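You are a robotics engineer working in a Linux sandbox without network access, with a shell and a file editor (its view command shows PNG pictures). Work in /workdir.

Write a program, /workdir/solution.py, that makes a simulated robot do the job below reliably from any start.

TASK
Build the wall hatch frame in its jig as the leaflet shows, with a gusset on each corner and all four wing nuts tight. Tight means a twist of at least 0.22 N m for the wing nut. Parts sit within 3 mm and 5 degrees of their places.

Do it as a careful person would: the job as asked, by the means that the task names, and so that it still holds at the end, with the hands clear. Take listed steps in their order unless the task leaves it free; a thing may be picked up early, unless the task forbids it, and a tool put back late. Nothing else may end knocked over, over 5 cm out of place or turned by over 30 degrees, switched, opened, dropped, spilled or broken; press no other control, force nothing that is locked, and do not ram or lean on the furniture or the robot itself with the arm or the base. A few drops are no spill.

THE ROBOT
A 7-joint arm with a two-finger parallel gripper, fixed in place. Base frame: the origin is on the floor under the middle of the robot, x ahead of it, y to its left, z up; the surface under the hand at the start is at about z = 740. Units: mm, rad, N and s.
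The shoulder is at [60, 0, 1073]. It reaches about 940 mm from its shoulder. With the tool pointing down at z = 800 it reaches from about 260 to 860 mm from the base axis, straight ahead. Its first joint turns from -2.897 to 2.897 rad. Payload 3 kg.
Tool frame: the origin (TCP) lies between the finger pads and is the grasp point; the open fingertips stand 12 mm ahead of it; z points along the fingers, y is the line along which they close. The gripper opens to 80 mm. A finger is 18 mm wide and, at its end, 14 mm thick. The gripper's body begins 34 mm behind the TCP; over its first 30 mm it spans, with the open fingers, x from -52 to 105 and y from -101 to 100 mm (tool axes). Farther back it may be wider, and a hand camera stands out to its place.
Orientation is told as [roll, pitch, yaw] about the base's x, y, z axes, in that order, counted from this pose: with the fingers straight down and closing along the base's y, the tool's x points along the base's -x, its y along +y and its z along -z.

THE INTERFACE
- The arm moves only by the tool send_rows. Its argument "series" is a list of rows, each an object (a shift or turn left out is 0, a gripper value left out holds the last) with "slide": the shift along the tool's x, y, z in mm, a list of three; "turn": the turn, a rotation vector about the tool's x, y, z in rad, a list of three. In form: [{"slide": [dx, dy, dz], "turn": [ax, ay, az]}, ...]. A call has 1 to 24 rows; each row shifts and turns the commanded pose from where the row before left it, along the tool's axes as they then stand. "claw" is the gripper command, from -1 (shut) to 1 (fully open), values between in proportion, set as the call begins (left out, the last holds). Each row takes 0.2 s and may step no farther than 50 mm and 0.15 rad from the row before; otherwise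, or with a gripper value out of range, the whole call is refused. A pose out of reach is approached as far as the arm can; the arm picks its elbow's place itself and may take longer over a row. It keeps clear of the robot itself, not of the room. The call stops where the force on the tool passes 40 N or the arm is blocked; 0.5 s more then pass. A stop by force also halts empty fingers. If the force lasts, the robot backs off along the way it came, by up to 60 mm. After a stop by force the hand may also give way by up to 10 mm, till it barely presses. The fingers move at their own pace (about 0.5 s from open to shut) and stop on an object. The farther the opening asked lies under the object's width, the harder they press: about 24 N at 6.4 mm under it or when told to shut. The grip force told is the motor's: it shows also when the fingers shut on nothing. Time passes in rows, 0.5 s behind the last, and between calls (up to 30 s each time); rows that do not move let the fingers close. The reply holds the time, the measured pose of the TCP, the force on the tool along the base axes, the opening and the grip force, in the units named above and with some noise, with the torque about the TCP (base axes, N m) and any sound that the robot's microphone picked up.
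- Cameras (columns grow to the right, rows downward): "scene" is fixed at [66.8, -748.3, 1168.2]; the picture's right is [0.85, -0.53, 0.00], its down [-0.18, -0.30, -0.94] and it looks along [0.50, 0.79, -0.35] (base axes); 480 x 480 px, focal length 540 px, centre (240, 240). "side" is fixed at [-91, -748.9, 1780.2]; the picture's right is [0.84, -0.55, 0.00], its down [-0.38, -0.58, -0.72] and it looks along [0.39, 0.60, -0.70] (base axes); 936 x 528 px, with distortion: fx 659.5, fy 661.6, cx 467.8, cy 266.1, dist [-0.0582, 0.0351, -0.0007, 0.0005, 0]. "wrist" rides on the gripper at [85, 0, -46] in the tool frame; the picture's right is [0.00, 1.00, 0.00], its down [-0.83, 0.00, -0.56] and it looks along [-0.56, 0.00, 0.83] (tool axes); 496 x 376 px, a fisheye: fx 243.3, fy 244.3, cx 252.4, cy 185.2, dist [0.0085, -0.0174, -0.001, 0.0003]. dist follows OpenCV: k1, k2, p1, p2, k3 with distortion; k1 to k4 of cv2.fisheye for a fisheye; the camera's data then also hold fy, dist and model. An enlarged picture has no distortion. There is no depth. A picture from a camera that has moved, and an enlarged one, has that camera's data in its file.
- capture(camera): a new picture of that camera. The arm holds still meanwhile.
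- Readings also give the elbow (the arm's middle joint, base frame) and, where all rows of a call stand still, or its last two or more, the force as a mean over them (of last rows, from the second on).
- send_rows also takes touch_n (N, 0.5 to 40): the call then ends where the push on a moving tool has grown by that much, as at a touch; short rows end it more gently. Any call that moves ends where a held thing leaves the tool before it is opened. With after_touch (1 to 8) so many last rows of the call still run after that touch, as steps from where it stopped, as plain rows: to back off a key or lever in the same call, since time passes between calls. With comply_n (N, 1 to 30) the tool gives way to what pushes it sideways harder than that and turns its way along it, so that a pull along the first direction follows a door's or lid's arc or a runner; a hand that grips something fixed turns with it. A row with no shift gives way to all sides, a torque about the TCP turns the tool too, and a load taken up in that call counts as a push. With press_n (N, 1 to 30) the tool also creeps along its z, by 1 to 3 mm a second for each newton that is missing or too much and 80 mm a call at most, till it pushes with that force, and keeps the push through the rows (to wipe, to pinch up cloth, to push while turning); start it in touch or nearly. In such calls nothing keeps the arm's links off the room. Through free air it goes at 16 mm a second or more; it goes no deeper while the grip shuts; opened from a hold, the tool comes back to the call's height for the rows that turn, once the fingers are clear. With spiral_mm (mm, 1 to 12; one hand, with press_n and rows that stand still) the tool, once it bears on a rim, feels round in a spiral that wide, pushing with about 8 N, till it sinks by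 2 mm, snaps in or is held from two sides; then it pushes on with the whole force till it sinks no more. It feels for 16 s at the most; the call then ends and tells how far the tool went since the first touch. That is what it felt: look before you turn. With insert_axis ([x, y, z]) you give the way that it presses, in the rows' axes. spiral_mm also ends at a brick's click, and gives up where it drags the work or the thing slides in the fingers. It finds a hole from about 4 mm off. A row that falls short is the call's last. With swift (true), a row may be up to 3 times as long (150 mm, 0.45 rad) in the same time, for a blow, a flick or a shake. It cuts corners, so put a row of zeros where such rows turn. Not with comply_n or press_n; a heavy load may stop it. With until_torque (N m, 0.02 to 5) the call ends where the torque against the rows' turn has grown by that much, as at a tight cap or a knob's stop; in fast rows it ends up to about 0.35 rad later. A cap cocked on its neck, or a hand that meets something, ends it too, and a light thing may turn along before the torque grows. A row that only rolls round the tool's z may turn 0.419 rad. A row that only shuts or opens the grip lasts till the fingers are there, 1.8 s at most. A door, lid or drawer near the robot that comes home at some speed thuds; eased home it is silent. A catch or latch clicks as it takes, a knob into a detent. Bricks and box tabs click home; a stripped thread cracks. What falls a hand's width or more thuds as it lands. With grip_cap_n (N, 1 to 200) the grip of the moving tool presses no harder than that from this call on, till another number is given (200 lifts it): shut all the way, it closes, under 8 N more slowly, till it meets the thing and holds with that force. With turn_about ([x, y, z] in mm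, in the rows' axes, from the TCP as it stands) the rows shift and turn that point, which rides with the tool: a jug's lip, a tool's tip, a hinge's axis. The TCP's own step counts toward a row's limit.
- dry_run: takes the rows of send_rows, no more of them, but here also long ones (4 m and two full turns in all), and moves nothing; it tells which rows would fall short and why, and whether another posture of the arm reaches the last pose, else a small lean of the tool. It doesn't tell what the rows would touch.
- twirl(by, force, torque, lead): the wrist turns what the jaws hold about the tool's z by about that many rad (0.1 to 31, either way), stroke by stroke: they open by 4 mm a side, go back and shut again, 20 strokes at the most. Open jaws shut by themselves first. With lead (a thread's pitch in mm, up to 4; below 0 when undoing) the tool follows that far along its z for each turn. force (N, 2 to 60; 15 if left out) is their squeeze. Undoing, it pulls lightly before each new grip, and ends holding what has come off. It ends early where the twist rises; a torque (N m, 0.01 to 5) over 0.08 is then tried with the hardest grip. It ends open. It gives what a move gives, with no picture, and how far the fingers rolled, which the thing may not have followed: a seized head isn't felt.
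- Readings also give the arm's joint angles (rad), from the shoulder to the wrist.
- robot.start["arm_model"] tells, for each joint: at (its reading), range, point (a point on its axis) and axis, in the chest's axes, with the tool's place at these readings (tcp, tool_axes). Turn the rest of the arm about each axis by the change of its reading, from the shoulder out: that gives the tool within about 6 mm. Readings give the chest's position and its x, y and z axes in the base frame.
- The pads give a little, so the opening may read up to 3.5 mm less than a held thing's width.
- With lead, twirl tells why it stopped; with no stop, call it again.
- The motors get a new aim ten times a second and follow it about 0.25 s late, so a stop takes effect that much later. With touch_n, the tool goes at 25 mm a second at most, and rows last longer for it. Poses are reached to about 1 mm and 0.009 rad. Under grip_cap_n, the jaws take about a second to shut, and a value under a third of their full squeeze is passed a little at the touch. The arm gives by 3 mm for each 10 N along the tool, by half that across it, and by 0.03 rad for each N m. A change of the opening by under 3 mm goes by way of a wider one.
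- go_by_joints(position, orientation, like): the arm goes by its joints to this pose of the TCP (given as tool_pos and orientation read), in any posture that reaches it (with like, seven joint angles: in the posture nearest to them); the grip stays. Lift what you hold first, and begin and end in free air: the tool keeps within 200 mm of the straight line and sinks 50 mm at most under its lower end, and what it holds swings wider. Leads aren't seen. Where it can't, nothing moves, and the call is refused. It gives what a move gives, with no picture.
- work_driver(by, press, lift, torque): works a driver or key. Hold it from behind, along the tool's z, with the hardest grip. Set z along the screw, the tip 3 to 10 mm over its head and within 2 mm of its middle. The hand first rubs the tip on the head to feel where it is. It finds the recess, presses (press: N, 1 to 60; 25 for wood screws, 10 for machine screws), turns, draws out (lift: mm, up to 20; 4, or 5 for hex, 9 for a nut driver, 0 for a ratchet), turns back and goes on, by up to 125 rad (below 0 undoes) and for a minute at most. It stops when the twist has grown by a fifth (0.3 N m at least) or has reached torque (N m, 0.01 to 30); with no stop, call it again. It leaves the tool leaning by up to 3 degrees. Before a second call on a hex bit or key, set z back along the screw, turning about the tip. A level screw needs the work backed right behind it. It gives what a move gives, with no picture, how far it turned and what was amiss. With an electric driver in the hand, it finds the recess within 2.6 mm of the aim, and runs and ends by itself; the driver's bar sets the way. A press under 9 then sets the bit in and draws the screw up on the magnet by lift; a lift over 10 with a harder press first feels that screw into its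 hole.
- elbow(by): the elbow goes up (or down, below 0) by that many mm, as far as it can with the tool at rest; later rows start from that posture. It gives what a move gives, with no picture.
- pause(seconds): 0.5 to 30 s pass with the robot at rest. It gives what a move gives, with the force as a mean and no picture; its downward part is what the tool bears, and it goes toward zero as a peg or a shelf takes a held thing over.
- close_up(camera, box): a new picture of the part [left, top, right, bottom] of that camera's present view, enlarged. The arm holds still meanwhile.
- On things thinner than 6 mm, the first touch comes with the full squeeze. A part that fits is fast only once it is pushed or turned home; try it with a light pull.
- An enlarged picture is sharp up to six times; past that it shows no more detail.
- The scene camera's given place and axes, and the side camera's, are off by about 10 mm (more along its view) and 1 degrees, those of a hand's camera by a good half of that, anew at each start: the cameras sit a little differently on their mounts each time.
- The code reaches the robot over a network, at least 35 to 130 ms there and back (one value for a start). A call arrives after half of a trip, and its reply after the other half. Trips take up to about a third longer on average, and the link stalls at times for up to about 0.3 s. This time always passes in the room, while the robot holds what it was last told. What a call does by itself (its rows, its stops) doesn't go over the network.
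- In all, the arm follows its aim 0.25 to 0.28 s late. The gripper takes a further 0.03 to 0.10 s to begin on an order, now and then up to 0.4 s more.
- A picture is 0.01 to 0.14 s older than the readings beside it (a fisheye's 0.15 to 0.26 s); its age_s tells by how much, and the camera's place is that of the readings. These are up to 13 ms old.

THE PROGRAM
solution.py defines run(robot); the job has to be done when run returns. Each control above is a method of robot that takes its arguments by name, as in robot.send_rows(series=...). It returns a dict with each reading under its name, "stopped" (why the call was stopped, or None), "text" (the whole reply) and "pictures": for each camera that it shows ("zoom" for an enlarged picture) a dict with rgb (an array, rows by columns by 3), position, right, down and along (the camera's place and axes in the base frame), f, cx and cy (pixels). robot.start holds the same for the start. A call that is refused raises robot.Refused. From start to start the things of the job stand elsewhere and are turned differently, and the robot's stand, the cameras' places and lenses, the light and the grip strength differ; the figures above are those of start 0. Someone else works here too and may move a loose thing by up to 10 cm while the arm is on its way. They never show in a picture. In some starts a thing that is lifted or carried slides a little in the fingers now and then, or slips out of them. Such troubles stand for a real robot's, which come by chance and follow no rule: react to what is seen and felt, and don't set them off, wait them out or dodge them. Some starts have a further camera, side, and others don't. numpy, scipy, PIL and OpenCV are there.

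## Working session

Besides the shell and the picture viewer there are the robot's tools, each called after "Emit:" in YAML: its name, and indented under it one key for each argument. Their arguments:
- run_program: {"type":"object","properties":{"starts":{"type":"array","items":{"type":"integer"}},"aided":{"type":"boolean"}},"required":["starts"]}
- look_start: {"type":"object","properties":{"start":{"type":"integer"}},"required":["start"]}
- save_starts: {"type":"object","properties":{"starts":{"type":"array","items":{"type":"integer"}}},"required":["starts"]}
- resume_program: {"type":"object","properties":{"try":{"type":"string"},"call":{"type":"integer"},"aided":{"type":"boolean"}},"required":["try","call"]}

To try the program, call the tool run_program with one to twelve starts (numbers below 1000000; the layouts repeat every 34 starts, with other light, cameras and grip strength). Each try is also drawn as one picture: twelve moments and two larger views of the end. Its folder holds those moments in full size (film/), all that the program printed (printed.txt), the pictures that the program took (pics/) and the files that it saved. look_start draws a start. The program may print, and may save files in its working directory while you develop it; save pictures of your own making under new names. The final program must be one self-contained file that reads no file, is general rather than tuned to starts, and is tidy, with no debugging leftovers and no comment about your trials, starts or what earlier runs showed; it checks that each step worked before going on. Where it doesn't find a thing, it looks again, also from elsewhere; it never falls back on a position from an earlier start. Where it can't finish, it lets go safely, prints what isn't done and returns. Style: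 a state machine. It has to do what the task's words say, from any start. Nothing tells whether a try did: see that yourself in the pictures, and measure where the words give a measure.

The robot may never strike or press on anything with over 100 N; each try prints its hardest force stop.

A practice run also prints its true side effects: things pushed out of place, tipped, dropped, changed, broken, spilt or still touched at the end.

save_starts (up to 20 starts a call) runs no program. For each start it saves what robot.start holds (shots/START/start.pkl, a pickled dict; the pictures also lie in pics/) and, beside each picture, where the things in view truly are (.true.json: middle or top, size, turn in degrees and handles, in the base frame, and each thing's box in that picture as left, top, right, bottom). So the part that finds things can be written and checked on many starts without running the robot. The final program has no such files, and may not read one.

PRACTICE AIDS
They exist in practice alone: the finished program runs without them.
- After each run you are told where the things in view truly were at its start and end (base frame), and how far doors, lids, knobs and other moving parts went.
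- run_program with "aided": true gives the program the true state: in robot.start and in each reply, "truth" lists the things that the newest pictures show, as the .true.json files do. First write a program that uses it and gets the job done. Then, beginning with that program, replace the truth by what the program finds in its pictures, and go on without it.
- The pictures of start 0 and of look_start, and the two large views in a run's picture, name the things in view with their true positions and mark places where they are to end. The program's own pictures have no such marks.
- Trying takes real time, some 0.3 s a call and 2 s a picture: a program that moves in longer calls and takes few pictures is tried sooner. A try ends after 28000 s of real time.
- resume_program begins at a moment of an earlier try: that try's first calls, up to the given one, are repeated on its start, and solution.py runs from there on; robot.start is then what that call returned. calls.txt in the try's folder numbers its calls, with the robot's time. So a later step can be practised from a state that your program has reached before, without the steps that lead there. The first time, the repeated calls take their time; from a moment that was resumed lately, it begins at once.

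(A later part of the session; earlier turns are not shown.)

View /workdir/dev/m.png

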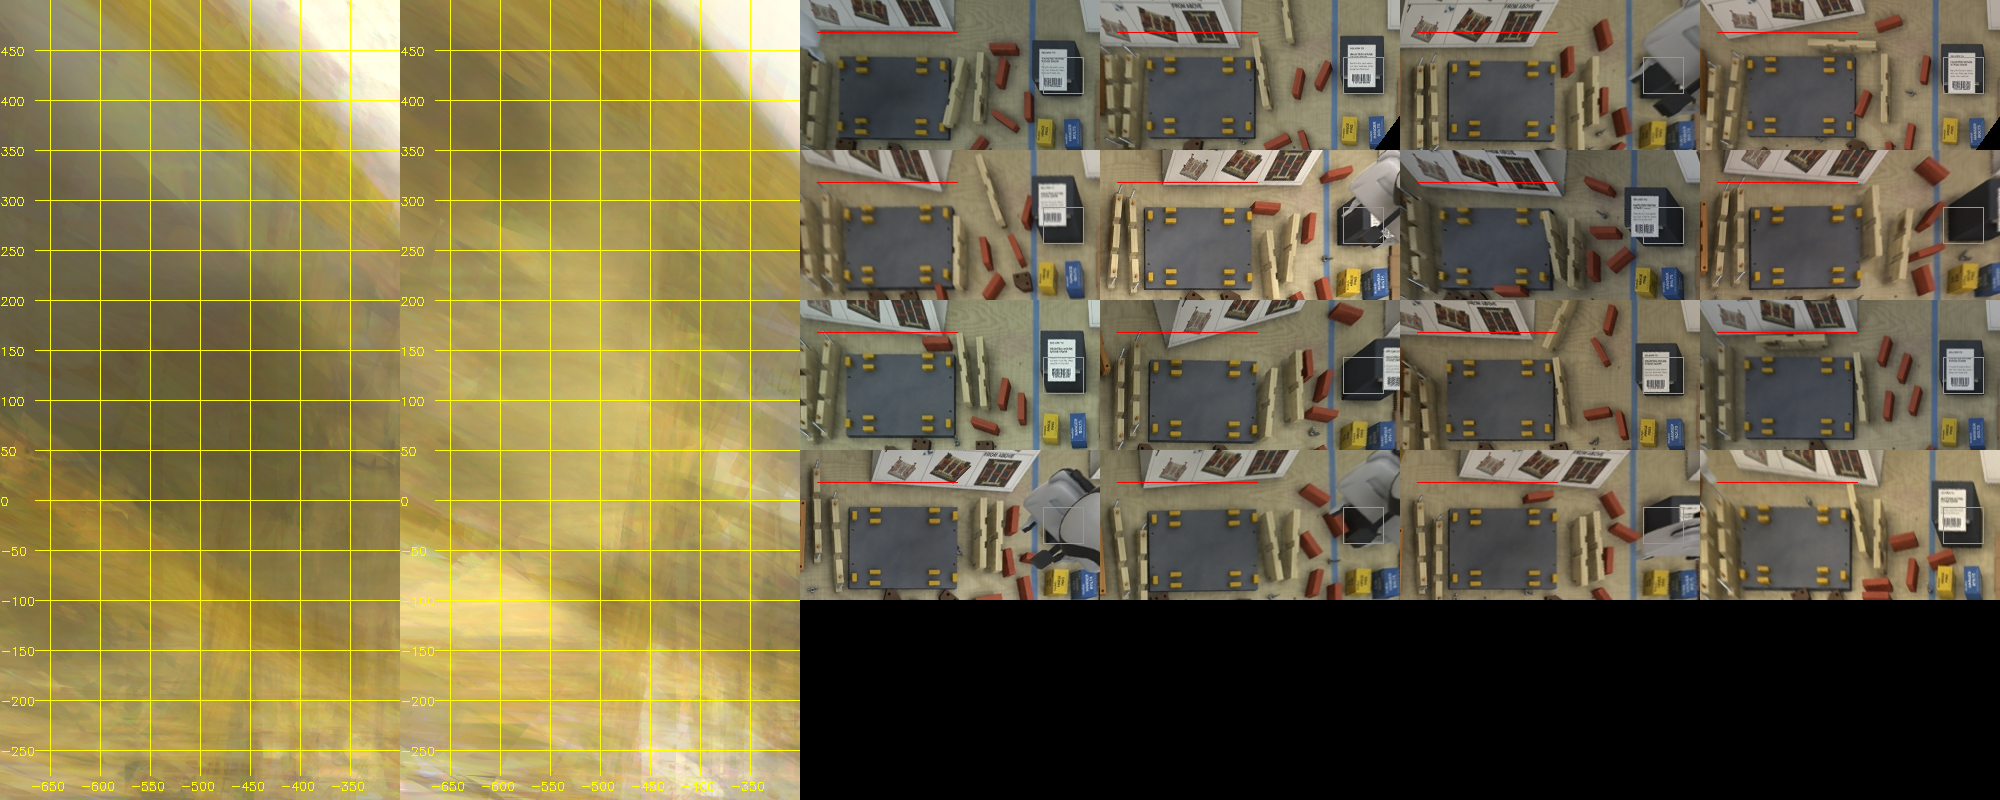

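```bash
cd /workdir; ls; ls dev runs shots; cat dev/lib0.py; cat dev/vis0.py
```

```text
dev
pics
runs
shots
solution.py
start0
dev:
cal0.npy
g0.py
g1.py
g2.py
g3.py
g4.py
g5.py
j1.py
j2.py
jig0.pkl
jigs.pkl
lib0.py
m.png
m2.png
mo.py
mont.py
t1.py
t2.py
t3.py
t4.py
vis0.py

runs:
002_start1
003_start0
004_start0
005_start0
006_start0
007_start1
008_start0

shots:
0
1
10
11
12
13
14
15
16
2
3
4
5
6
7
8
9
import numpy as np, cv2, pickle, json
from scipy.spatial.transform import Rotation as Rot
R0=np.diag([-1.,1.,-1.])
def rot_of(o): return Rot.from_euler('xyz',o).as_matrix()@R0
def down(yaw,pitch=0.,roll=0.):
    return Rot.from_euler('xyz',[roll,pitch,yaw]).as_matrix()@R0
class Arm:
    def __init__(s,robot):
        s.robot=robot; s.take(robot.start); s.shots=[]
    def take(s,r):
        s.r=r
        if 'tool_pos' in r:
            s.p=np.array(r['tool_pos'],float); s.R=rot_of(r['orientation']); s.last=r
        return r
    def rows(s,p0,Ra,p,R,step=45.,turn=0.14):
        rv=Rot.from_matrix(Ra.T@R).as_rotvec()
        n=max(1,int(np.ceil(max(np.linalg.norm(p-p0)/step,np.linalg.norm(rv)/turn))))
        out=[];Rc=Ra
        for i in range(n):
            out.append({'slide':[float(v) for v in Rc.T@(p-p0)/n],'turn':[float(v) for v in rv/n]})
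            Rc=Rc@Rot.from_rotvec(rv/n).as_matrix()
        return out
    def go(s,p,R=None,step=45.,turn=0.14,**kw):
        p=np.array(p,float); R=s.R if R is None else R
        rows=s.rows(s.p,s.R,p,R,step,turn)
        for i in range(0,len(rows),24):
            r=s.take(s.robot.send_rows(series=rows[i:i+24],**kw))
            if r['stopped']: break
        return r
    def show(s,tag=''):
        r=s.last
        print(tag,'t',r['time'],'p',r['tool_pos'],'o',r['orientation'],'F',r['contact_force'],'T',r['wrist_torque'],'w',r['width'],r['finger_force'],'q',r['joint angles'],r['stopped'])
    def cap(s,cam='wrist'):
        r=s.take(s.robot.capture(camera=cam)); return r['pictures'][cam]
    def zoom(s,box,cam='wrist'):
        r=s.robot.close_up(camera=cam,box=[int(round(b)) for b in box]); return r['pictures']['zoom']
def project(c,P):
    P=np.atleast_2d(P)-c['position']
    x,y,z=P@c['right'],P@c['down'],P@c['along']
    if c.get('model')=='fisheye':
        r=np.hypot(x,y)+1e-9; th=np.arctan2(r,z); k=c['dist']; t2=th*th
        d=th*(1+t2*(k[0]+t2*(k[1]+t2*(k[2]+t2*k[3]))))/r
        return np.stack([c['cx']+c['f']*x*d,c['cy']+c['fy']*y*d],-1)
    return np.stack([c['cx']+c['f']*x/z,c['cy']+c.get('fy',c['f'])*y/z],-1)
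CAM=np.array([85.,0,-46.])
def look_pose(target,dist,yaw,tilt):
    """tilt: camera axis from vertical (rad), toward the yaw direction"""
    R=down(yaw,-(tilt-np.arctan2(.56,.83)))
    al=R@np.array([-.56,0,.83]); al/=np.linalg.norm(al)
    return np.array(target,float)-al*dist-R@CAM,R
import numpy as np, cv2, pickle
from scipy.spatial.transform import Rotation as Rot
def pose(p=(0,0,0),yaw=0.):
    T=np.eye(4); c,s=np.cos(yaw),np.sin(yaw); T[:2,:2]=[[c,-s],[s,c]]; T[:3,3]=p; return T
def step(x):
    T=np.eye(4); T[:3,:3]=Rot.from_rotvec(x[3:6]).as_matrix(); T[:3,3]=x[:3]; return T
inv=np.linalg.inv
def move(T,P): return P@T[:3,:3].T+T[:3,3]
class Shape:
    def __init__(s): s.E=[]; s.solids=[]; s.posts=[]; s.tags=[]
    def edge(s,a,b,n1,n2,r,convex=True,tag=None,n=None):
        a,b=np.array(a,float),np.array(b,float); L=np.linalg.norm(b-a)
        n=n or max(2,int(round(L/4)))
        m=min(1.5,L/4)/L
        for f in m+(1-2*m)*(np.arange(n)+.5)/n:
            s.E.append(np.r_[a+(b-a)*f,(b-a)/L,n1,n2,r,convex]); s.tags.append(tag)
    def ring(s,x,y,z,r,n=12,tag=None):
        for t in np.arange(n)*2*np.pi/n:
            c,sn=np.cos(t),np.sin(t)
            s.E.append(np.r_[x+r*c,y+r*sn,z,-sn,c,0,0,0,1,0,0,1,0,1]); s.tags.append(tag)
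    def boxes(s,add,cut=(),r=0.5,tag=''):
        B=np.array(list(add)+list(cut),float).reshape(-1,3,2)
        g=[np.unique(B[:,k]) for k in range(3)]
        mid=np.stack(np.meshgrid(*[(a[1:]+a[:-1])/2 for a in g],indexing='ij'),-1)
        ins=[((mid>b[:,0])&(mid<b[:,1])).all(-1) for b in B]
        occ=np.any(ins[:len(add)],0)
        if cut: occ&=~np.any(ins[len(add):],0)
        for i in np.argwhere(occ): s.solids.append([[g[k][i[k]],g[k][i[k]+1]] for k in range(3)])
        O=np.pad(occ,1); I=np.eye(3)
        for k in range(3):
            u,v=(k+1)%3,(k+2)%3; Q=O.transpose(k,u,v)
            for i in range(len(g[u])):
                for j in range(len(g[v])):
                    run=[tuple(Q[m+1,i:i+2,j:j+2].ravel()) for m in range(len(g[k])-1)]+[None]
                    m0=0
                    for m in range(1,len(run)):
                        if run[m]!=run[m0]:
                            q=np.array(run[m0]).reshape(2,2)
                            if q.sum() in (1,3):
                                cv=q.sum()==1
                                a,b=np.argwhere(q==cv)[0]; sg=1 if cv else -1
                                base=I[u]*g[u][i]+I[v]*g[v][j]
                                s.edge(base+I[k]*g[k][m0],base+I[k]*g[k][m],I[u]*(1-2*a)*sg,I[v]*(1-2*b)*sg,r*cv,cv,tag=(tag,'xyz'[k],round(g[k][m0],1),round(g[k][m],1),'xyz'[u],round(g[u][i],2),'xyz'[v],round(g[v][j],2)))
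                            m0=m
        return s
    def done(s):
        s.E=np.array(s.E); s.solids=np.array(s.solids,float).reshape(-1,3,2); return s
    def samples(s,eye):
        E=s.E; P,T,n1,n2,r=E[:,:3],E[:,3:6],E[:,6:9],E[:,9:12],E[:,12:13]
        v=eye-P; v/=np.linalg.norm(v,axis=1,keepdims=True)
        a,b=(v*n1).sum(1),(v*n2).sum(1)
        ok=np.where(E[:,13]>0,np.maximum(a,b)>0.1,np.minimum(a,b)>0.1)
        sil=np.cross(T,v); sil/=np.linalg.norm(sil,axis=1,keepdims=True)+1e-9
        m=n1+n2; sil*=np.sign((sil*m).sum(1,keepdims=True))
        out=np.where((np.minimum(a,b)>0)[:,None],m/np.linalg.norm(m,axis=1,keepdims=True),sil)
        P=P+r*(out-m)
        idx=np.nonzero(ok)[0]; P,T=P[ok],T[ok]; crease=(np.minimum(a,b)>0)[ok]
        for k,(x,y,rad,z0,z1) in enumerate(s.posts):
            d=np.array([y-eye[1],eye[0]-x,0]); d/=np.linalg.norm(d)
            zs=np.arange(z0,z1+.01,2.)
            for sg in (-1,1):
                P=np.vstack([P,np.array([x,y,0])+sg*rad*d+np.outer(zs,[0,0,1])]); T=np.vstack([T,np.tile([0,0,1.],(len(zs),1))]); idx=np.r_[idx,np.full(len(zs),-1-k)]; crease=np.r_[crease,np.zeros(len(zs),bool)]
        return P,T,idx,crease
    def hides(s,eye,P,m=0.6):
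        if not len(s.solids): return np.zeros(len(P),bool)
        d=eye-P; L=np.linalg.norm(d,axis=1,keepdims=True); d=d/L; d[abs(d)<1e-9]=1e-9
        t=(s.solids[None]-P[:,None,:,None])/d[:,None,:,None]
        lo,hi=t.min(-1).max(-1),t.max(-1).min(-1)
        return ((np.minimum(hi,L)-np.maximum(lo,1.5))>m).any(1)
class View:
    def __init__(s,pic,tool=None):
        A=np.stack([pic['right'],pic['down'],pic['along']],1); u,_,vt=np.linalg.svd(A)
        s.told=np.eye(4); s.told[:3,:3]=u@vt; s.told[:3,3]=pic['position']
        s.f0=pic['f']; s.c0=np.array([pic['cx'],pic['cy']]); s.rgb=pic['rgb']; s.tool=tool
        s.img=cv2.GaussianBlur(np.log(pic['rgb'].astype(np.float32)+12),(0,0),0.7)
        s.calibrate(np.zeros(8))
    def calibrate(s,x):
        s.T=s.told@step(x); s.f=s.f0*(1+x[6]); s.c=s.c0-0.5+(x[7] if len(x)>7 else 0); s.Ti=inv(s.T); s.eye=s.T[:3,3]
    def px(s,P):
        Q=move(s.Ti,P); return Q[...,:2]/np.maximum(Q[...,2:],1)*s.f+s.c
    def back(s,uv,z):
        d=np.c_[(np.atleast_2d(uv)-s.c)/s.f,np.ones(len(np.atleast_2d(uv)))]@s.T[:3,:3].T
        return s.eye+d*((z-s.eye[2])/d[:,2])[:,None]
def finger_mask(v,uv):
    n=(uv-v.c)/v.f
    return (n[:,1]>0.28)&(abs(n[:,0])>0.31)|(n[:,1]>0.62)
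def match(v,sh,T,reach,others=(),skipcrease=False):
    eye=move(inv(T),v.eye); P,Tn,idx,cr=sh.samples(eye)
    ok=~sh.hides(eye,P); W=move(T,P)
    for o,To in others: ok&=~o.hides(move(inv(To),v.eye),move(inv(To),W))
    uv=v.px(W); ok&=(uv>4).all(1)&(uv<491).all(1)&~finger_mask(v,uv)
    if skipcrease: ok&=~cr
    t=v.px(move(T,P+Tn*.5))-uv; L=np.linalg.norm(t,axis=1); mm=move(v.Ti,W)[:,2]/v.f
    ok&=L*mm>0.15
    P,uv,t,idx,mm=P[ok],uv[ok],t[ok]/L[ok,None],idx[ok],mm[ok]
    if not len(P): return None
    n=np.c_[-t[:,1],t[:,0]]
    R=max(reach/np.median(mm),1.5); o=np.arange(-np.ceil(R)-1,np.ceil(R)+1.01,.5)
    prof=0
    for k in (-1,0,1):
        g=(uv[:,None]+n[:,None]*o[None,:,None]+t[:,None]*k*np.where(idx>=0,1,1)[:,None,None]).astype(np.float32)
        prof=prof+cv2.remap(v.img,g[...,0],g[...,1],cv2.INTER_CUBIC,borderMode=cv2.BORDER_REPLICATE)/3
    prof=np.exp(prof); 
    g=np.linalg.norm(prof[:,2:]-prof[:,:-2],axis=2)/prof.mean((1,2))[:,None]; o=o[1:-1]
    pk=(g[:,1:-1]>=g[:,:-2])&(g[:,1:-1]>g[:,2:])
    sc=np.where(pk,g[:,1:-1]*np.exp(-.5*(o[1:-1]/R)**2*2),0); j=sc.argmax(1)+1; i=np.arange(len(P))
    a,b,c=g[i,j-1],g[i,j],g[i,j+1]
    off=o[j]+.25*(a-c)/np.minimum(a-2*b+c,-1e-6)
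    good=(sc.max(1)>0.03)
    return dict(P=P[good],uv=(uv+n*off[:,None])[good],n=n[good],idx=idx[good],w=np.minimum(b/0.15,1)[good],mm=mm[good],tot=len(P),off=off[good])
def draw(v,items,scale=2):
    im=cv2.resize(np.clip(v.rgb[...,::-1]*1.4,0,255).astype(np.uint8),None,fx=scale,fy=scale,interpolation=cv2.INTER_CUBIC)
    for sh,T in items:
        eye=move(inv(T),v.eye); P,_,_,_=sh.samples(eye); P=P[~sh.hides(eye,P)]
        for u in (v.px(move(T,P))+.5)*scale-.5:
            if abs(u).max()<5000: cv2.circle(im,tuple(np.round(u*8).astype(int)),12,(0,255,0),-1,cv2.LINE_AA,3)
    return im
def gn(res,x,eps,fs,its=2,prior=None):
    x=np.array(x,float)
    for _ in range(its):
        r=res(x); J=np.stack([(res(x+np.eye(len(x))[k]*eps[k])-r)/eps[k] for k in range(len(x))],1)
        d=np.zeros(len(x))
        for _ in range(5):
            w=1/(1+((r+J@d)/fs)**2); H=J.T@(J*w[:,None])+np.diag(prior if prior is not None else np.full(len(x),1e-6))
            d=-np.linalg.solve(H,J.T@(w*r))
        x+=d
    return x,res(x),np.sqrt(np.diag(inv(H)))*0.3
```

```bash
cd /workdir; cat dev/g1.py; cat dev/g2.py; cat dev/g3.py; cat dev/j1.py; cat dev/j2.py
```

```text
import sys; sys.path.insert(0,'dev')
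from vis0 import *
from scipy.optimize import least_squares
D=pickle.load(open('runs/005_start0/geo0.pkl','rb'))
V=[View(d['pic']) for d in D if d['tag'] in('jig','cleat','inner','rail')]
names='L W T cx cl ci co cw ch ex ew el ey sx sy r r2'.split()
def jig(q):
    L,W,T,cx,cl,ci,co,cw,ch,ex,ew,el,ey,sx,sy,r,r2=q
    s=Shape(); 
    def box(b,r,n):
        s0=len(s.E)
        s.boxes([b],r=r)
    s.edge=lambda a,b,n1,n2,r,convex=True,tag=None,n=None: Shape.edge(s,a,b,n1,n2,r,convex,tag,n=40 if np.linalg.norm(np.subtract(a,b))>100 else 4)
    s.boxes([[-L,L,-W,W,-T,0]],r=r2)
    for a in (-1,1):
        for b in (-1,1):
            for c in (ci,co): s.boxes([[a*cx-cl,a*cx+cl,b*c-cw,b*c+cw,0.01,ch]],r=r)
            s.boxes([[a*ex-ew,a*ex+ew,b*ey-el,b*ey+el,0.01,ch]],r=r)
    return s.done()
q=np.array([160,120,10,87,15,74.5,106.5,5,8,147.3,6,11,90.4,148,55,1.5,0.5])
cal=np.r_[np.load('dev/cal0.npy'),0]; cal[2]=-13
T=pose([580.5,95.1,750],np.pi/2)
for it,reach in enumerate((3,3,2,2,1.5,1,1,1,1)):
    for v in V: v.calibrate(cal)
    sh=jig(q); M=[match(v,sh,T,reach,skipcrease=True) for v in V]
    def res(x,q=q,T=T):
        sh=jig(q+x[14:]); out=[]
        for v,m in zip(V,M):
            if m is None: continue
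            v.calibrate(x[:8]); Tn=T@step(x[8:14]); eye=move(inv(Tn),v.eye)
            E=sh.E[m['idx']]; P,Tg,n1,n2,r=E[:,:3],E[:,3:6],E[:,6:9],E[:,9:12],E[:,12:13]
            vv=eye-P; sil=np.cross(Tg,vv); sil/=np.linalg.norm(sil,axis=1,keepdims=True); mm=n1+n2; sil*=np.sign((sil*mm).sum(1,keepdims=True))
            P=P+r*(sil-mm)
            out.append(((v.px(move(Tn,P))-m['uv'])*m['n']).sum(1)*m['w'])
        return np.r_[np.concatenate(out),x[14:]*np.r_[.3,.3,1,[.3]*12,300,300]]
    x,r,sd=gn(res,np.r_[cal,np.zeros(6+len(q))],np.r_[[.01]*3,[1e-4]*4,.01,[.01]*3,[1e-4]*3,[.01]*len(q)],max(.3,reach/3),its=1)
    cal=x[:8]; T=T@step(x[8:14]); q=q+x[14:]
    print(cal.round(4).tolist(),T[:3,3].round(2),Rot.from_matrix(T[:3,:3]).as_euler('xyz').round(4),np.median(abs(r)).round(3))
print(sd[:14].round(4))
print(dict(zip(names,q.round(2).tolist())))
for v in V: v.calibrate(cal)
sh=jig(q)
cv2.imwrite('dev/m.png',np.hstack([draw(V[i],[(sh,T)]) for i in (0,12)]))
np.save('dev/cal0.npy',cal[:7]); pickle.dump((cal,T,q),open('dev/jig0.pkl','wb'))
import sys; sys.path.insert(0,'dev')
from vis0 import *
from scipy.optimize import least_squares
D=pickle.load(open('runs/005_start0/geo0.pkl','rb'))
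cal,TJ,q=pickle.load(open('dev/jig0.pkl','rb'))
import glob
files=[f.split('/')[-1][:3] for f in sorted(glob.glob('runs/005_start0/pics/*zoom.png'))]
Z=[d for d in D if d['tag']!='fish']
V={}
for f,d in zip(files,Z):
    v=View(d['pic']); v.calibrate(cal); V[int(f)]=v
def tri(*obs):
    r=least_squares(lambda P:np.concatenate([V[k].px(P)-np.array([u,w]) for k,u,w in obs]),[500,200,760.]); return r.x,abs(r.fun).max()
if __name__=='__main__':
    T=pose([544,304,740],np.radians(-4))
    for n,o in (('bolt top',[(50,1815-1488,852-496),(55,248,1203-992),(60,926-496,1270-992)]),('dowel top',[(50,1684-1488,800-496),(55,238,1311-992),(60,885-496,1259-992)]),
                ('bolt2 top',[(65,1108-992,1335-992),(60,546-496,1253-992)]),('dowel2',[(65,1243-992,1297-992),(60,591-496,1244-992)]),
                ('top corner',[(50,1767-1488,742-496),(55,198,1217-992)]),('lap corner',[(50,1855-1488,683-496),(55,206,1103-992)])):
        P,e=tri(*o); print(n,move(inv(T),P).round(1),round(e,1))
import sys; sys.path.insert(0,'dev')
from g2 import *
R=0.8
def rail():
    s=Shape().boxes([[-140,140,-9.5,9.5,0,38]],[[a*c-w,a*c+w,-9.5,9.5,19,38] for a in(-1,1) for c,w in ((43.5,10),(130,10))],r=R)
    for a in(-1,1):
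        s.posts+=[(a*130.5,0,3,22,55),(a*104.5,0,4,39,44)]
    return s.done()
def stud(g):
    s=Shape().boxes([[-100,100,-9.5,9.5,0,38]],[[a*90-10,a*90+10,-9.5,9.5,0,19] for a in(-1,1)]+[[x-10,x+10,min(b*4.5,b*9.5),max(b*4.5,b*9.5),12,38] for x,b in g],r=R)
    return s
def end():
    s=stud([(-33,1),(33,1)])
    for a in(-1,1): s.ring(a*90.5,0,38,4,tag=('ring',a))
    return s.done()
def inner(): return stud([(-33,1),(33,1),(0,-1)]).done()
def block(): return Shape().boxes([[-38.5,38.5,-9.5,9.5,0,26]],r=R).done()
def gusset():
    s=Shape(); C=np.array([[-25,-25],[25,-25],[25,0],[0,25],[-25,25.]])
    for i in range(5):
        a,b=C[i],C[(i+1)%5]; t=(b-a)/np.linalg.norm(b-a); n=[t[1],-t[0],0]
        s.edge([*a,12],[*b,12],[0,0,1],n,0.2,tag=('top',i)); s.edge([*a,0],[*b,0],[0,0,-1],n,0.2,tag=('bot',i))
    for k,(x,y,r) in enumerate(((-15.5,-15.5,3.6),(10.5,-15.5,4.5),(-15.5,10.5,4.5))): s.ring(x,y,12,r,16,tag=('ring',k))
    return s.done()
def fit(sh,T,views,dof=(0,1,2,5),reaches=(4,3,2,1.5,1,1)):
    for reach in reaches:
        M=[(v,match(v,sh,T,reach)) for v in views]; M=[(v,m) for v,m in M if m]
        def res(x):
            y=np.zeros(6); y[list(dof)]=x
            return np.concatenate([((v.px(move(T@step(y),m['P']))-m['uv'])*m['n']).sum(1)*m['mm']*m['w'] for v,m in M])
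        x,r,sd=gn(res,np.zeros(len(dof)),np.array([.01,.01,.01,1e-4,1e-4,1e-4])[list(dof)],max(.2,reach/4),1)
        y=np.zeros(6); y[list(dof)]=x; T=T@step(y)
    return T,r
def report(sh,T,views,reach=2):
    acc={}
    for v in views:
        m=match(v,sh,T,reach)
        if not m: continue
        u0=v.px(move(T,m['P'])); J=np.stack([((v.px(move(T,m['P']+e*.1))-u0)*m['n']).sum(1)*10 for e in np.eye(3)],1)*m['mm'][:,None]
        r=((m['uv']-u0)*m['n']).sum(1)*m['mm']
        for i,j,rr,P in zip(m['idx'],J,r,m['P']):
            tag=sh.tags[i] if i>=0 else ('post',i)
            if tag[0] in('ring','post'):
                c=np.array(sh.posts[-1-i][:2]) if i<0 else sh.E[[t==tag for t in sh.tags],:2].mean(0)
                d=P[:2]-c; j=np.r_[j[:2],j[:2]@d/np.linalg.norm(d)]
            acc.setdefault(tag,[]).append(np.r_[j,rr])
    for t,a in acc.items():
        a=np.array(a); x=np.zeros(3)
        if len(a)<8: continue
        for _ in range(8):
            w=1/(1+((a[:,3]-a[:,:3]@x)/.25)**2); x=np.linalg.solve(a[:,:3].T@(a[:,:3]*w[:,None])+np.eye(3)*.3,a[:,:3].T@(w*a[:,3]))
        print('  ',*t,len(a),x.round(1))
if __name__=='__main__':
  out=[]
  for n,sh,T,vs,show in (('rail',rail(),pose([544,304,738.5],np.radians(-3.6)),(50,55,60,65,70,75,80,124),60),
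                  ('end',end(),pose([595,405,738.5],0),(60,70,75,80),75),
                  ('inner',inner(),pose([584,-96,738.5],np.radians(168+180)),(16,22,28,40,130,136,142),130),
                  ('block',block(),pose([428,-152,738.5],np.radians(-35)),(136,146,151),146),
                  ('gusset',gusset(),pose([419,90,738.5],np.radians(-98)),(4,10,16,34,105,110),110)):
    if len(sys.argv)>1 and n not in sys.argv: continue
    views=[V[k] for k in vs]
    T,r=fit(sh,T,views); print(n,T[:3,3].round(2),np.degrees(np.arctan2(T[1,0],T[0,0])).round(2),np.median(abs(r)).round(2))
    if len(sys.argv)>1: report(sh,T,views,2.5)
    out.append(cv2.resize(draw(V[show],[(sh,T)]),None,fx=.65,fy=.65,interpolation=cv2.INTER_AREA))
  while len(out)%3: out.append(out[0]*0)
  cv2.imwrite('dev/m.png',np.vstack([np.hstack(out[i:i+3]) for i in range(0,len(out),3)]))
import pickle,json,numpy as np,cv2,sys,time
def proj(c,P):
    P=P-c['position']; x,y,z=P@c['right'],P@c['down'],P@c['along']
    if c.get('model')=='fisheye':
        r=np.hypot(x,y)+1e-9; th=np.arctan2(r,z); k=c['dist']; t2=th*th
        d=th*(1+t2*(k[0]+t2*(k[1]+t2*(k[2]+t2*k[3]))))/r; x,y=x*d,y*d; ok=th<1.05
    else:
        ok=z>10; z=np.maximum(z,10); x,y=x/z,y/z
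        if 'dist' in c:
            k=c['dist']; r2=x*x+y*y; ok&=r2<1.2; d=1+k[0]*r2+k[1]*r2*r2; x,y=x*d,y*d
    u,v=c['cx']-.5+c['f']*x,c['cy']-.5+c.get('fy',c['f'])*y
    h,w=c['rgb'].shape[:2]
    return u.astype(np.float32),v.astype(np.float32),ok&(u>0)&(v>0)&(u<w-1)&(v<h-1)
CLEATS=[(a*x,b*y,l,w) for a in(-1,1) for b in(-1,1) for x,y,l,w in((87,74.5,16,6),(87,106.5,16,6),(147.5,90.5,7,12))]
def find(c,res=5.):
    xs=np.arange(-300,1000,res); ys=np.arange(-700,1000,res)
    X,Y=np.meshgrid(xs,ys); u,v,ok=proj(c,np.stack([X,Y,np.full_like(X,757)],-1))
    L=np.log(c['rgb'].astype(np.float32)+10); ye=(L[...,0]+L[...,1])/2-L[...,2]
    m=cv2.remap(ye,u,v,cv2.INTER_LINEAR); m[~ok]=np.median(m[ok])
    n=44; g=np.arange(-n,n+1)*res; gx,gy=np.meshgrid(g,g); best=(-1,)
    m+=np.random.default_rng(0).normal(0,.02,m.shape).astype(np.float32)
    for yaw in np.radians(np.arange(0,180,3)):
        x=gx*np.cos(yaw)+gy*np.sin(yaw); y=-gx*np.sin(yaw)+gy*np.cos(yaw)
        t=np.where((abs(x)<160)&(abs(y)<120),-0.45,0.)
        for cx,cy,l,w in CLEATS: t[(abs(x-cx)<l+1)&(abs(y-cy)<w+1)]=0.6
        t=cv2.GaussianBlur(t.astype(np.float32),(0,0),1)
        r=cv2.matchTemplate(m,t,cv2.TM_CCOEFF_NORMED); _,s,_,p=cv2.minMaxLoc(r)
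        if s>best[0]: best=(s,xs[p[0]+n],ys[p[1]+n],yaw)
    return best
if __name__=='__main__':
  out={}
  for s in range(17):
    d=pickle.load(open(f'shots/{s}/start.pkl','rb')); t=time.time()
    R={k:find(c) for k,c in d['pictures'].items()}
    print(s,{k:(round(r[0],2),int(r[1]),int(r[2]),round(np.degrees(r[3]))) for k,r in R.items()},round(time.time()-t,1))
    out[s]=R
  pickle.dump(out,open('dev/jigs.pkl','wb'))
import sys; sys.path.insert(0,'dev')
from j1 import *
J=pickle.load(open('dev/jigs.pkl','rb'))
def frame(s):
    R=J[s]; x=np.mean([R[k][1] for k in('wrist','side')]); y=np.mean([R[k][2] for k in('wrist','side')]); yaw=R['side'][3]
    if -np.sin(yaw)*x+np.cos(yaw)*y<0: yaw-=np.pi
    return np.array([x,y]),yaw
def ortho(c,s,z,ext=(-700,700,-420,480),res=1.):
    o,yaw=frame(s); X,Y=np.meshgrid(np.arange(ext[0],ext[1],res),np.arange(ext[3],ext[2],-res))
    u,v,ok=proj(c,np.stack([o[0]+X*np.cos(yaw)-Y*np.sin(yaw),o[1]+X*np.sin(yaw)+Y*np.cos(yaw),np.full_like(X,z)],-1))
    im=cv2.remap(c['rgb'],u,v,cv2.INTER_LINEAR); im[~ok]=0; return im[...,::-1].copy()
if __name__=='__main__':
    acc=[]
    for s in range(17):
        d=pickle.load(open(f'shots/{s}/start.pkl','rb')); acc.append(ortho(d['pictures']['side'],s,740))
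    im=np.median(acc,0).astype(np.uint8); im=np.clip(im*1.3,0,255).astype(np.uint8)
    col={'not':(0,0,0),'dri':(0,128,255),'gro':(0,160,0),'sho':(0,0,255),'cor':(128,0,128),'win':(255,255,0)}
    for s in range(17):
        o,yaw=frame(s); Rm=np.array([[np.cos(yaw),-np.sin(yaw)],[np.sin(yaw),np.cos(yaw)]])
        d=pickle.load(open(f'shots/{s}/start.pkl','rb'))
        T={}
        for c in('scene','wrist','side'):
            for t in json.load(open(f'shots/{s}/pics/000_{c}.true.json'))['things']: T[tuple(t['centre'])]=t
        print(s,'robot',(-o@Rm).round(),'tcp',((np.array(d['tool_pos'][:2])-o)@Rm).round(),'far',round(max(np.hypot(t['centre'][0]-60,t['centre'][1]) for t in T.values())),'near',round(min(np.hypot(t['centre'][0]-60,t['centre'][1]) for t in T.values())))
        for t in T.values():
            p=(np.array(t['centre'][:2])-o)@Rm
            b=cv2.boxPoints(((p[0]+700,480-p[1]),tuple(t['size'][:2]),-(t['yaw']-np.degrees(yaw))))
            cv2.polylines(im,[b.astype(np.int32)],True,col[t['name'][:3]],1,cv2.LINE_AA)
    for x in range(-600,700,100): cv2.putText(im,str(x),(x+690,890),0,.5,(0,255,255)); cv2.line(im,(x+700,860),(x+700,875),(0,255,255))
    for y in range(-400,480,100): cv2.putText(im,str(y),(0,485-y),0,.5,(0,255,255)); cv2.line(im,(45,480-y),(60,480-y),(0,255,255))
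    cv2.imwrite('dev/m.png',im)
```

View /workdir/start0/pics/000_side.png

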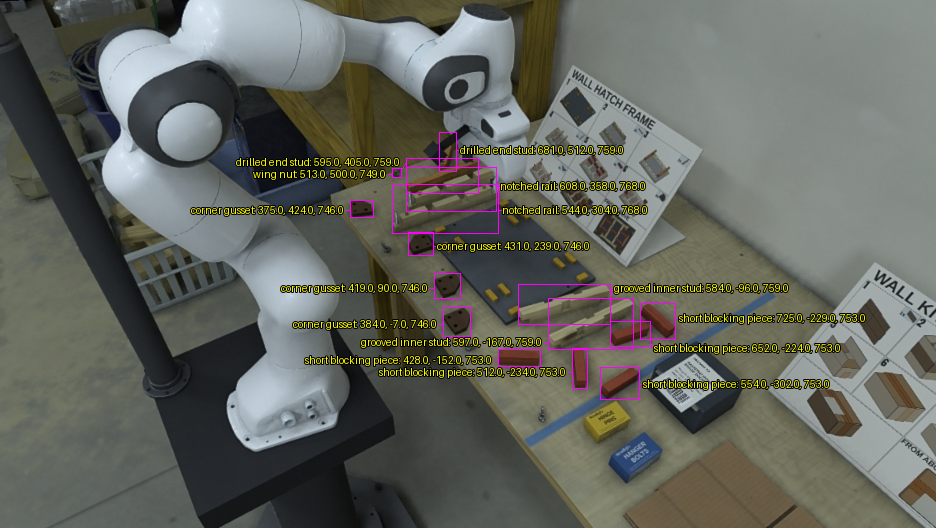

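```bash
cd /workdir; ls runs/00* | head -80; python3 - <<'E'
import pickle,json
d=pickle.load(open('shots/0/start.pkl','rb'))
for k,v in d.items():
    if k!='pictures': print(k,':',v)
print(json.load(open('shots/0/pics/000_wrist.true.json'))['things'][:3])
E
cat dev/t4.py
```

```text
runs/002_start1:
pics

runs/003_start0:
calls.txt
film
film.png
pics
printed.txt
solution.py

runs/004_start0:
calls.txt
film
film.png
pics
printed.txt
solution.py

runs/005_start0:
calls.txt
film
film.png
geo0.pkl
pics
printed.txt
solution.py

runs/006_start0:
calls.txt
film
film.png
pics
printed.txt
solution.py

runs/007_start1:
calls.txt
film
film.png
log.pkl
pics
printed.txt
solution.py

runs/008_start0:
calls.txt
film
film.png
geo1.pkl
pics
printed.txt
solution.py
stopped : None
text : time: 0.0
tool_pos: [446.6, 23.1, 1085.1]
orientation: [0.0, 0.0, 0.0]
contact_force: [0.1, 0.1, 0.0]
wrist_torque: [-0.01, 0.03, 0.0]
width: 80.4
finger_force: 0.1
joint angles: [0.054, -0.506, 0.005, 2.539, 0.003, 1.11, 0.058]
elbow: [-21.0, -3.1, 1388.3]
chest position: [-0.0, 0.1, 1073.0]
chest axes: [[1.0, 0.0, 0.0], [0.0, 1.0, 0.0], [0.0, 0.0, 1.0]]
time : 0.0
tool_pos : [446.6, 23.1, 1085.1]
orientation : [0.0, 0.0, 0.0]
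contact_force : [0.1, 0.1, 0.0]
wrist_torque : [-0.01, 0.03, 0.0]
width : 80.4
finger_force : 0.1
joint angles : [0.054, -0.506, 0.005, 2.539, 0.003, 1.11, 0.058]
elbow : [-21.0, -3.1, 1388.3]
chest position : [-0.0, 0.1, 1073.0]
chest axes : [[1.0, 0.0, 0.0], [0.0, 1.0, 0.0], [0.0, 0.0, 1.0]]
arm_model : {'at': [0.05358, -0.50667, 0.00576, 2.53876, 0.00297, 1.10985, 0.05725], 'range': [[-2.86234, 2.86234], [-1.72788, 1.72788], [-2.86234, 2.86234], [0.10472, 3.03687], [-2.86234, 2.86234], [-0.57596, 3.12414], [-3.64774, 2.07694]], 'point': [[60.0, 0.0, 0.0], [60.0, 0.0, 0.0], [-93.1, -8.2, 276.3], [-21.1, -3.9, 316.3], [358.8, 18.1, 219.3], [358.8, 18.1, 219.3], [446.7, 23.2, 112.3]], 'axis': [[0.0, 0.0, 1.0], [-0.0536, 0.9986, 0.0], [-0.4845, -0.026, 0.8744], [-0.0586, 0.9983, -0.0028], [0.894, 0.0512, -0.4451], [-0.0572, 0.9984, 0.0], [-0.0003, -0.0001, -1.0]], 'slides': [False, False, False, False, False, False, False], 'tcp': [446.6, 23.2, 12.3], 'tool_axes': [[-1.0, 0.0, 0.0003], [0.0, 1.0, -0.0001], [-0.0003, -0.0001, -1.0]]}
[{'name': 'notched rail', 'centre': [544.0, 304.0, 768.0], 'size': [280.0, 19.0, 57.0], 'yaw': -4.0, 'tilt': 0, 'foot_top_z': [740.0, 797.0], 'box': [357, 78, 429, 219]}, {'name': 'drilled end stud', 'centre': [595.0, 405.0, 759.0], 'size': [200.0, 19.0, 38.0], 'yaw': 0.0, 'tilt': 0, 'foot_top_z': [740.0, 778.0], 'box': [401, 134, 443, 218]}, {'name': 'grooved inner stud', 'centre': [584.0, -96.0, 759.0], 'size': [200.0, 19.0, 38.0], 'yaw': 168.0, 'tilt': 0, 'foot_top_z': [740.0, 778.0], 'box': [178, 119, 199, 216]}]
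def run(robot):
    a=Arm(robot)
    data=[]
    Z={'slide':[0,0,0]}
    def go(p,R,**kw):
        p=np.array(p,float)
        rows=a.rows(a.p,a.R,p,R,35,0.12)+[Z,Z]
        for i in range(0,len(rows),24): a.take(robot.send_rows(series=rows[i:i+24],**kw))
        a.show()
    def shot(tag,box,cam='wrist'):
        z=a.zoom(box,cam); data.append(dict(tag=tag,pic=z,p=a.p.copy(),R=a.R.copy(),q=a.last['joint angles']))
    sc=robot.start['pictures']['scene']
    P=np.array([430,-150,1130.]); d=P-sc['position']; az=np.arctan2(d[1],d[0])
    for yaw,cl in ((az,-0.4),(az-np.pi/2,-0.4)):
        go(P,down(yaw),claw=cl)
        u=project(sc,P+[0,0,60])[0]
        shot('hand',[u[0]-105,max(0,u[1]-105),u[0]+105,max(0,u[1]-105)+210],'scene')
    B=[252-160,185-170,252+160,185+100]
    for p,yaw in (([480,-300,980],0),([520,-230,960],-1.2),([620,-100,980],0.5),([620,250,980],-0.3),([450,350,980],1.2),([560,330,980],2.0)):
        go(p,down(yaw),claw=1); shot('env',B)
    go([580,95,900],down(0),claw=-1)
    go([580,95,775],down(0))
    for i in range(2):
        r=a.take(robot.send_rows(series=[{'slide':[0,0,1.]}]*20,touch_n=3)); a.show('touch'); print(r['text'])
        a.take(robot.pause(seconds=1)); a.show()
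        a.take(robot.send_rows(series=[{'slide':[0,0,-8.]}])); a.show()
    r=robot.dry_run(series=[{'slide':[0,0,-50]},{'slide':[-100,-200,0]},{'slide':[-200,-200,0]},{'slide':[300,0,0],'turn':[0,0,3]}]); print(r)
    pickle.dump(data,open('geo1.pkl','wb'))
```

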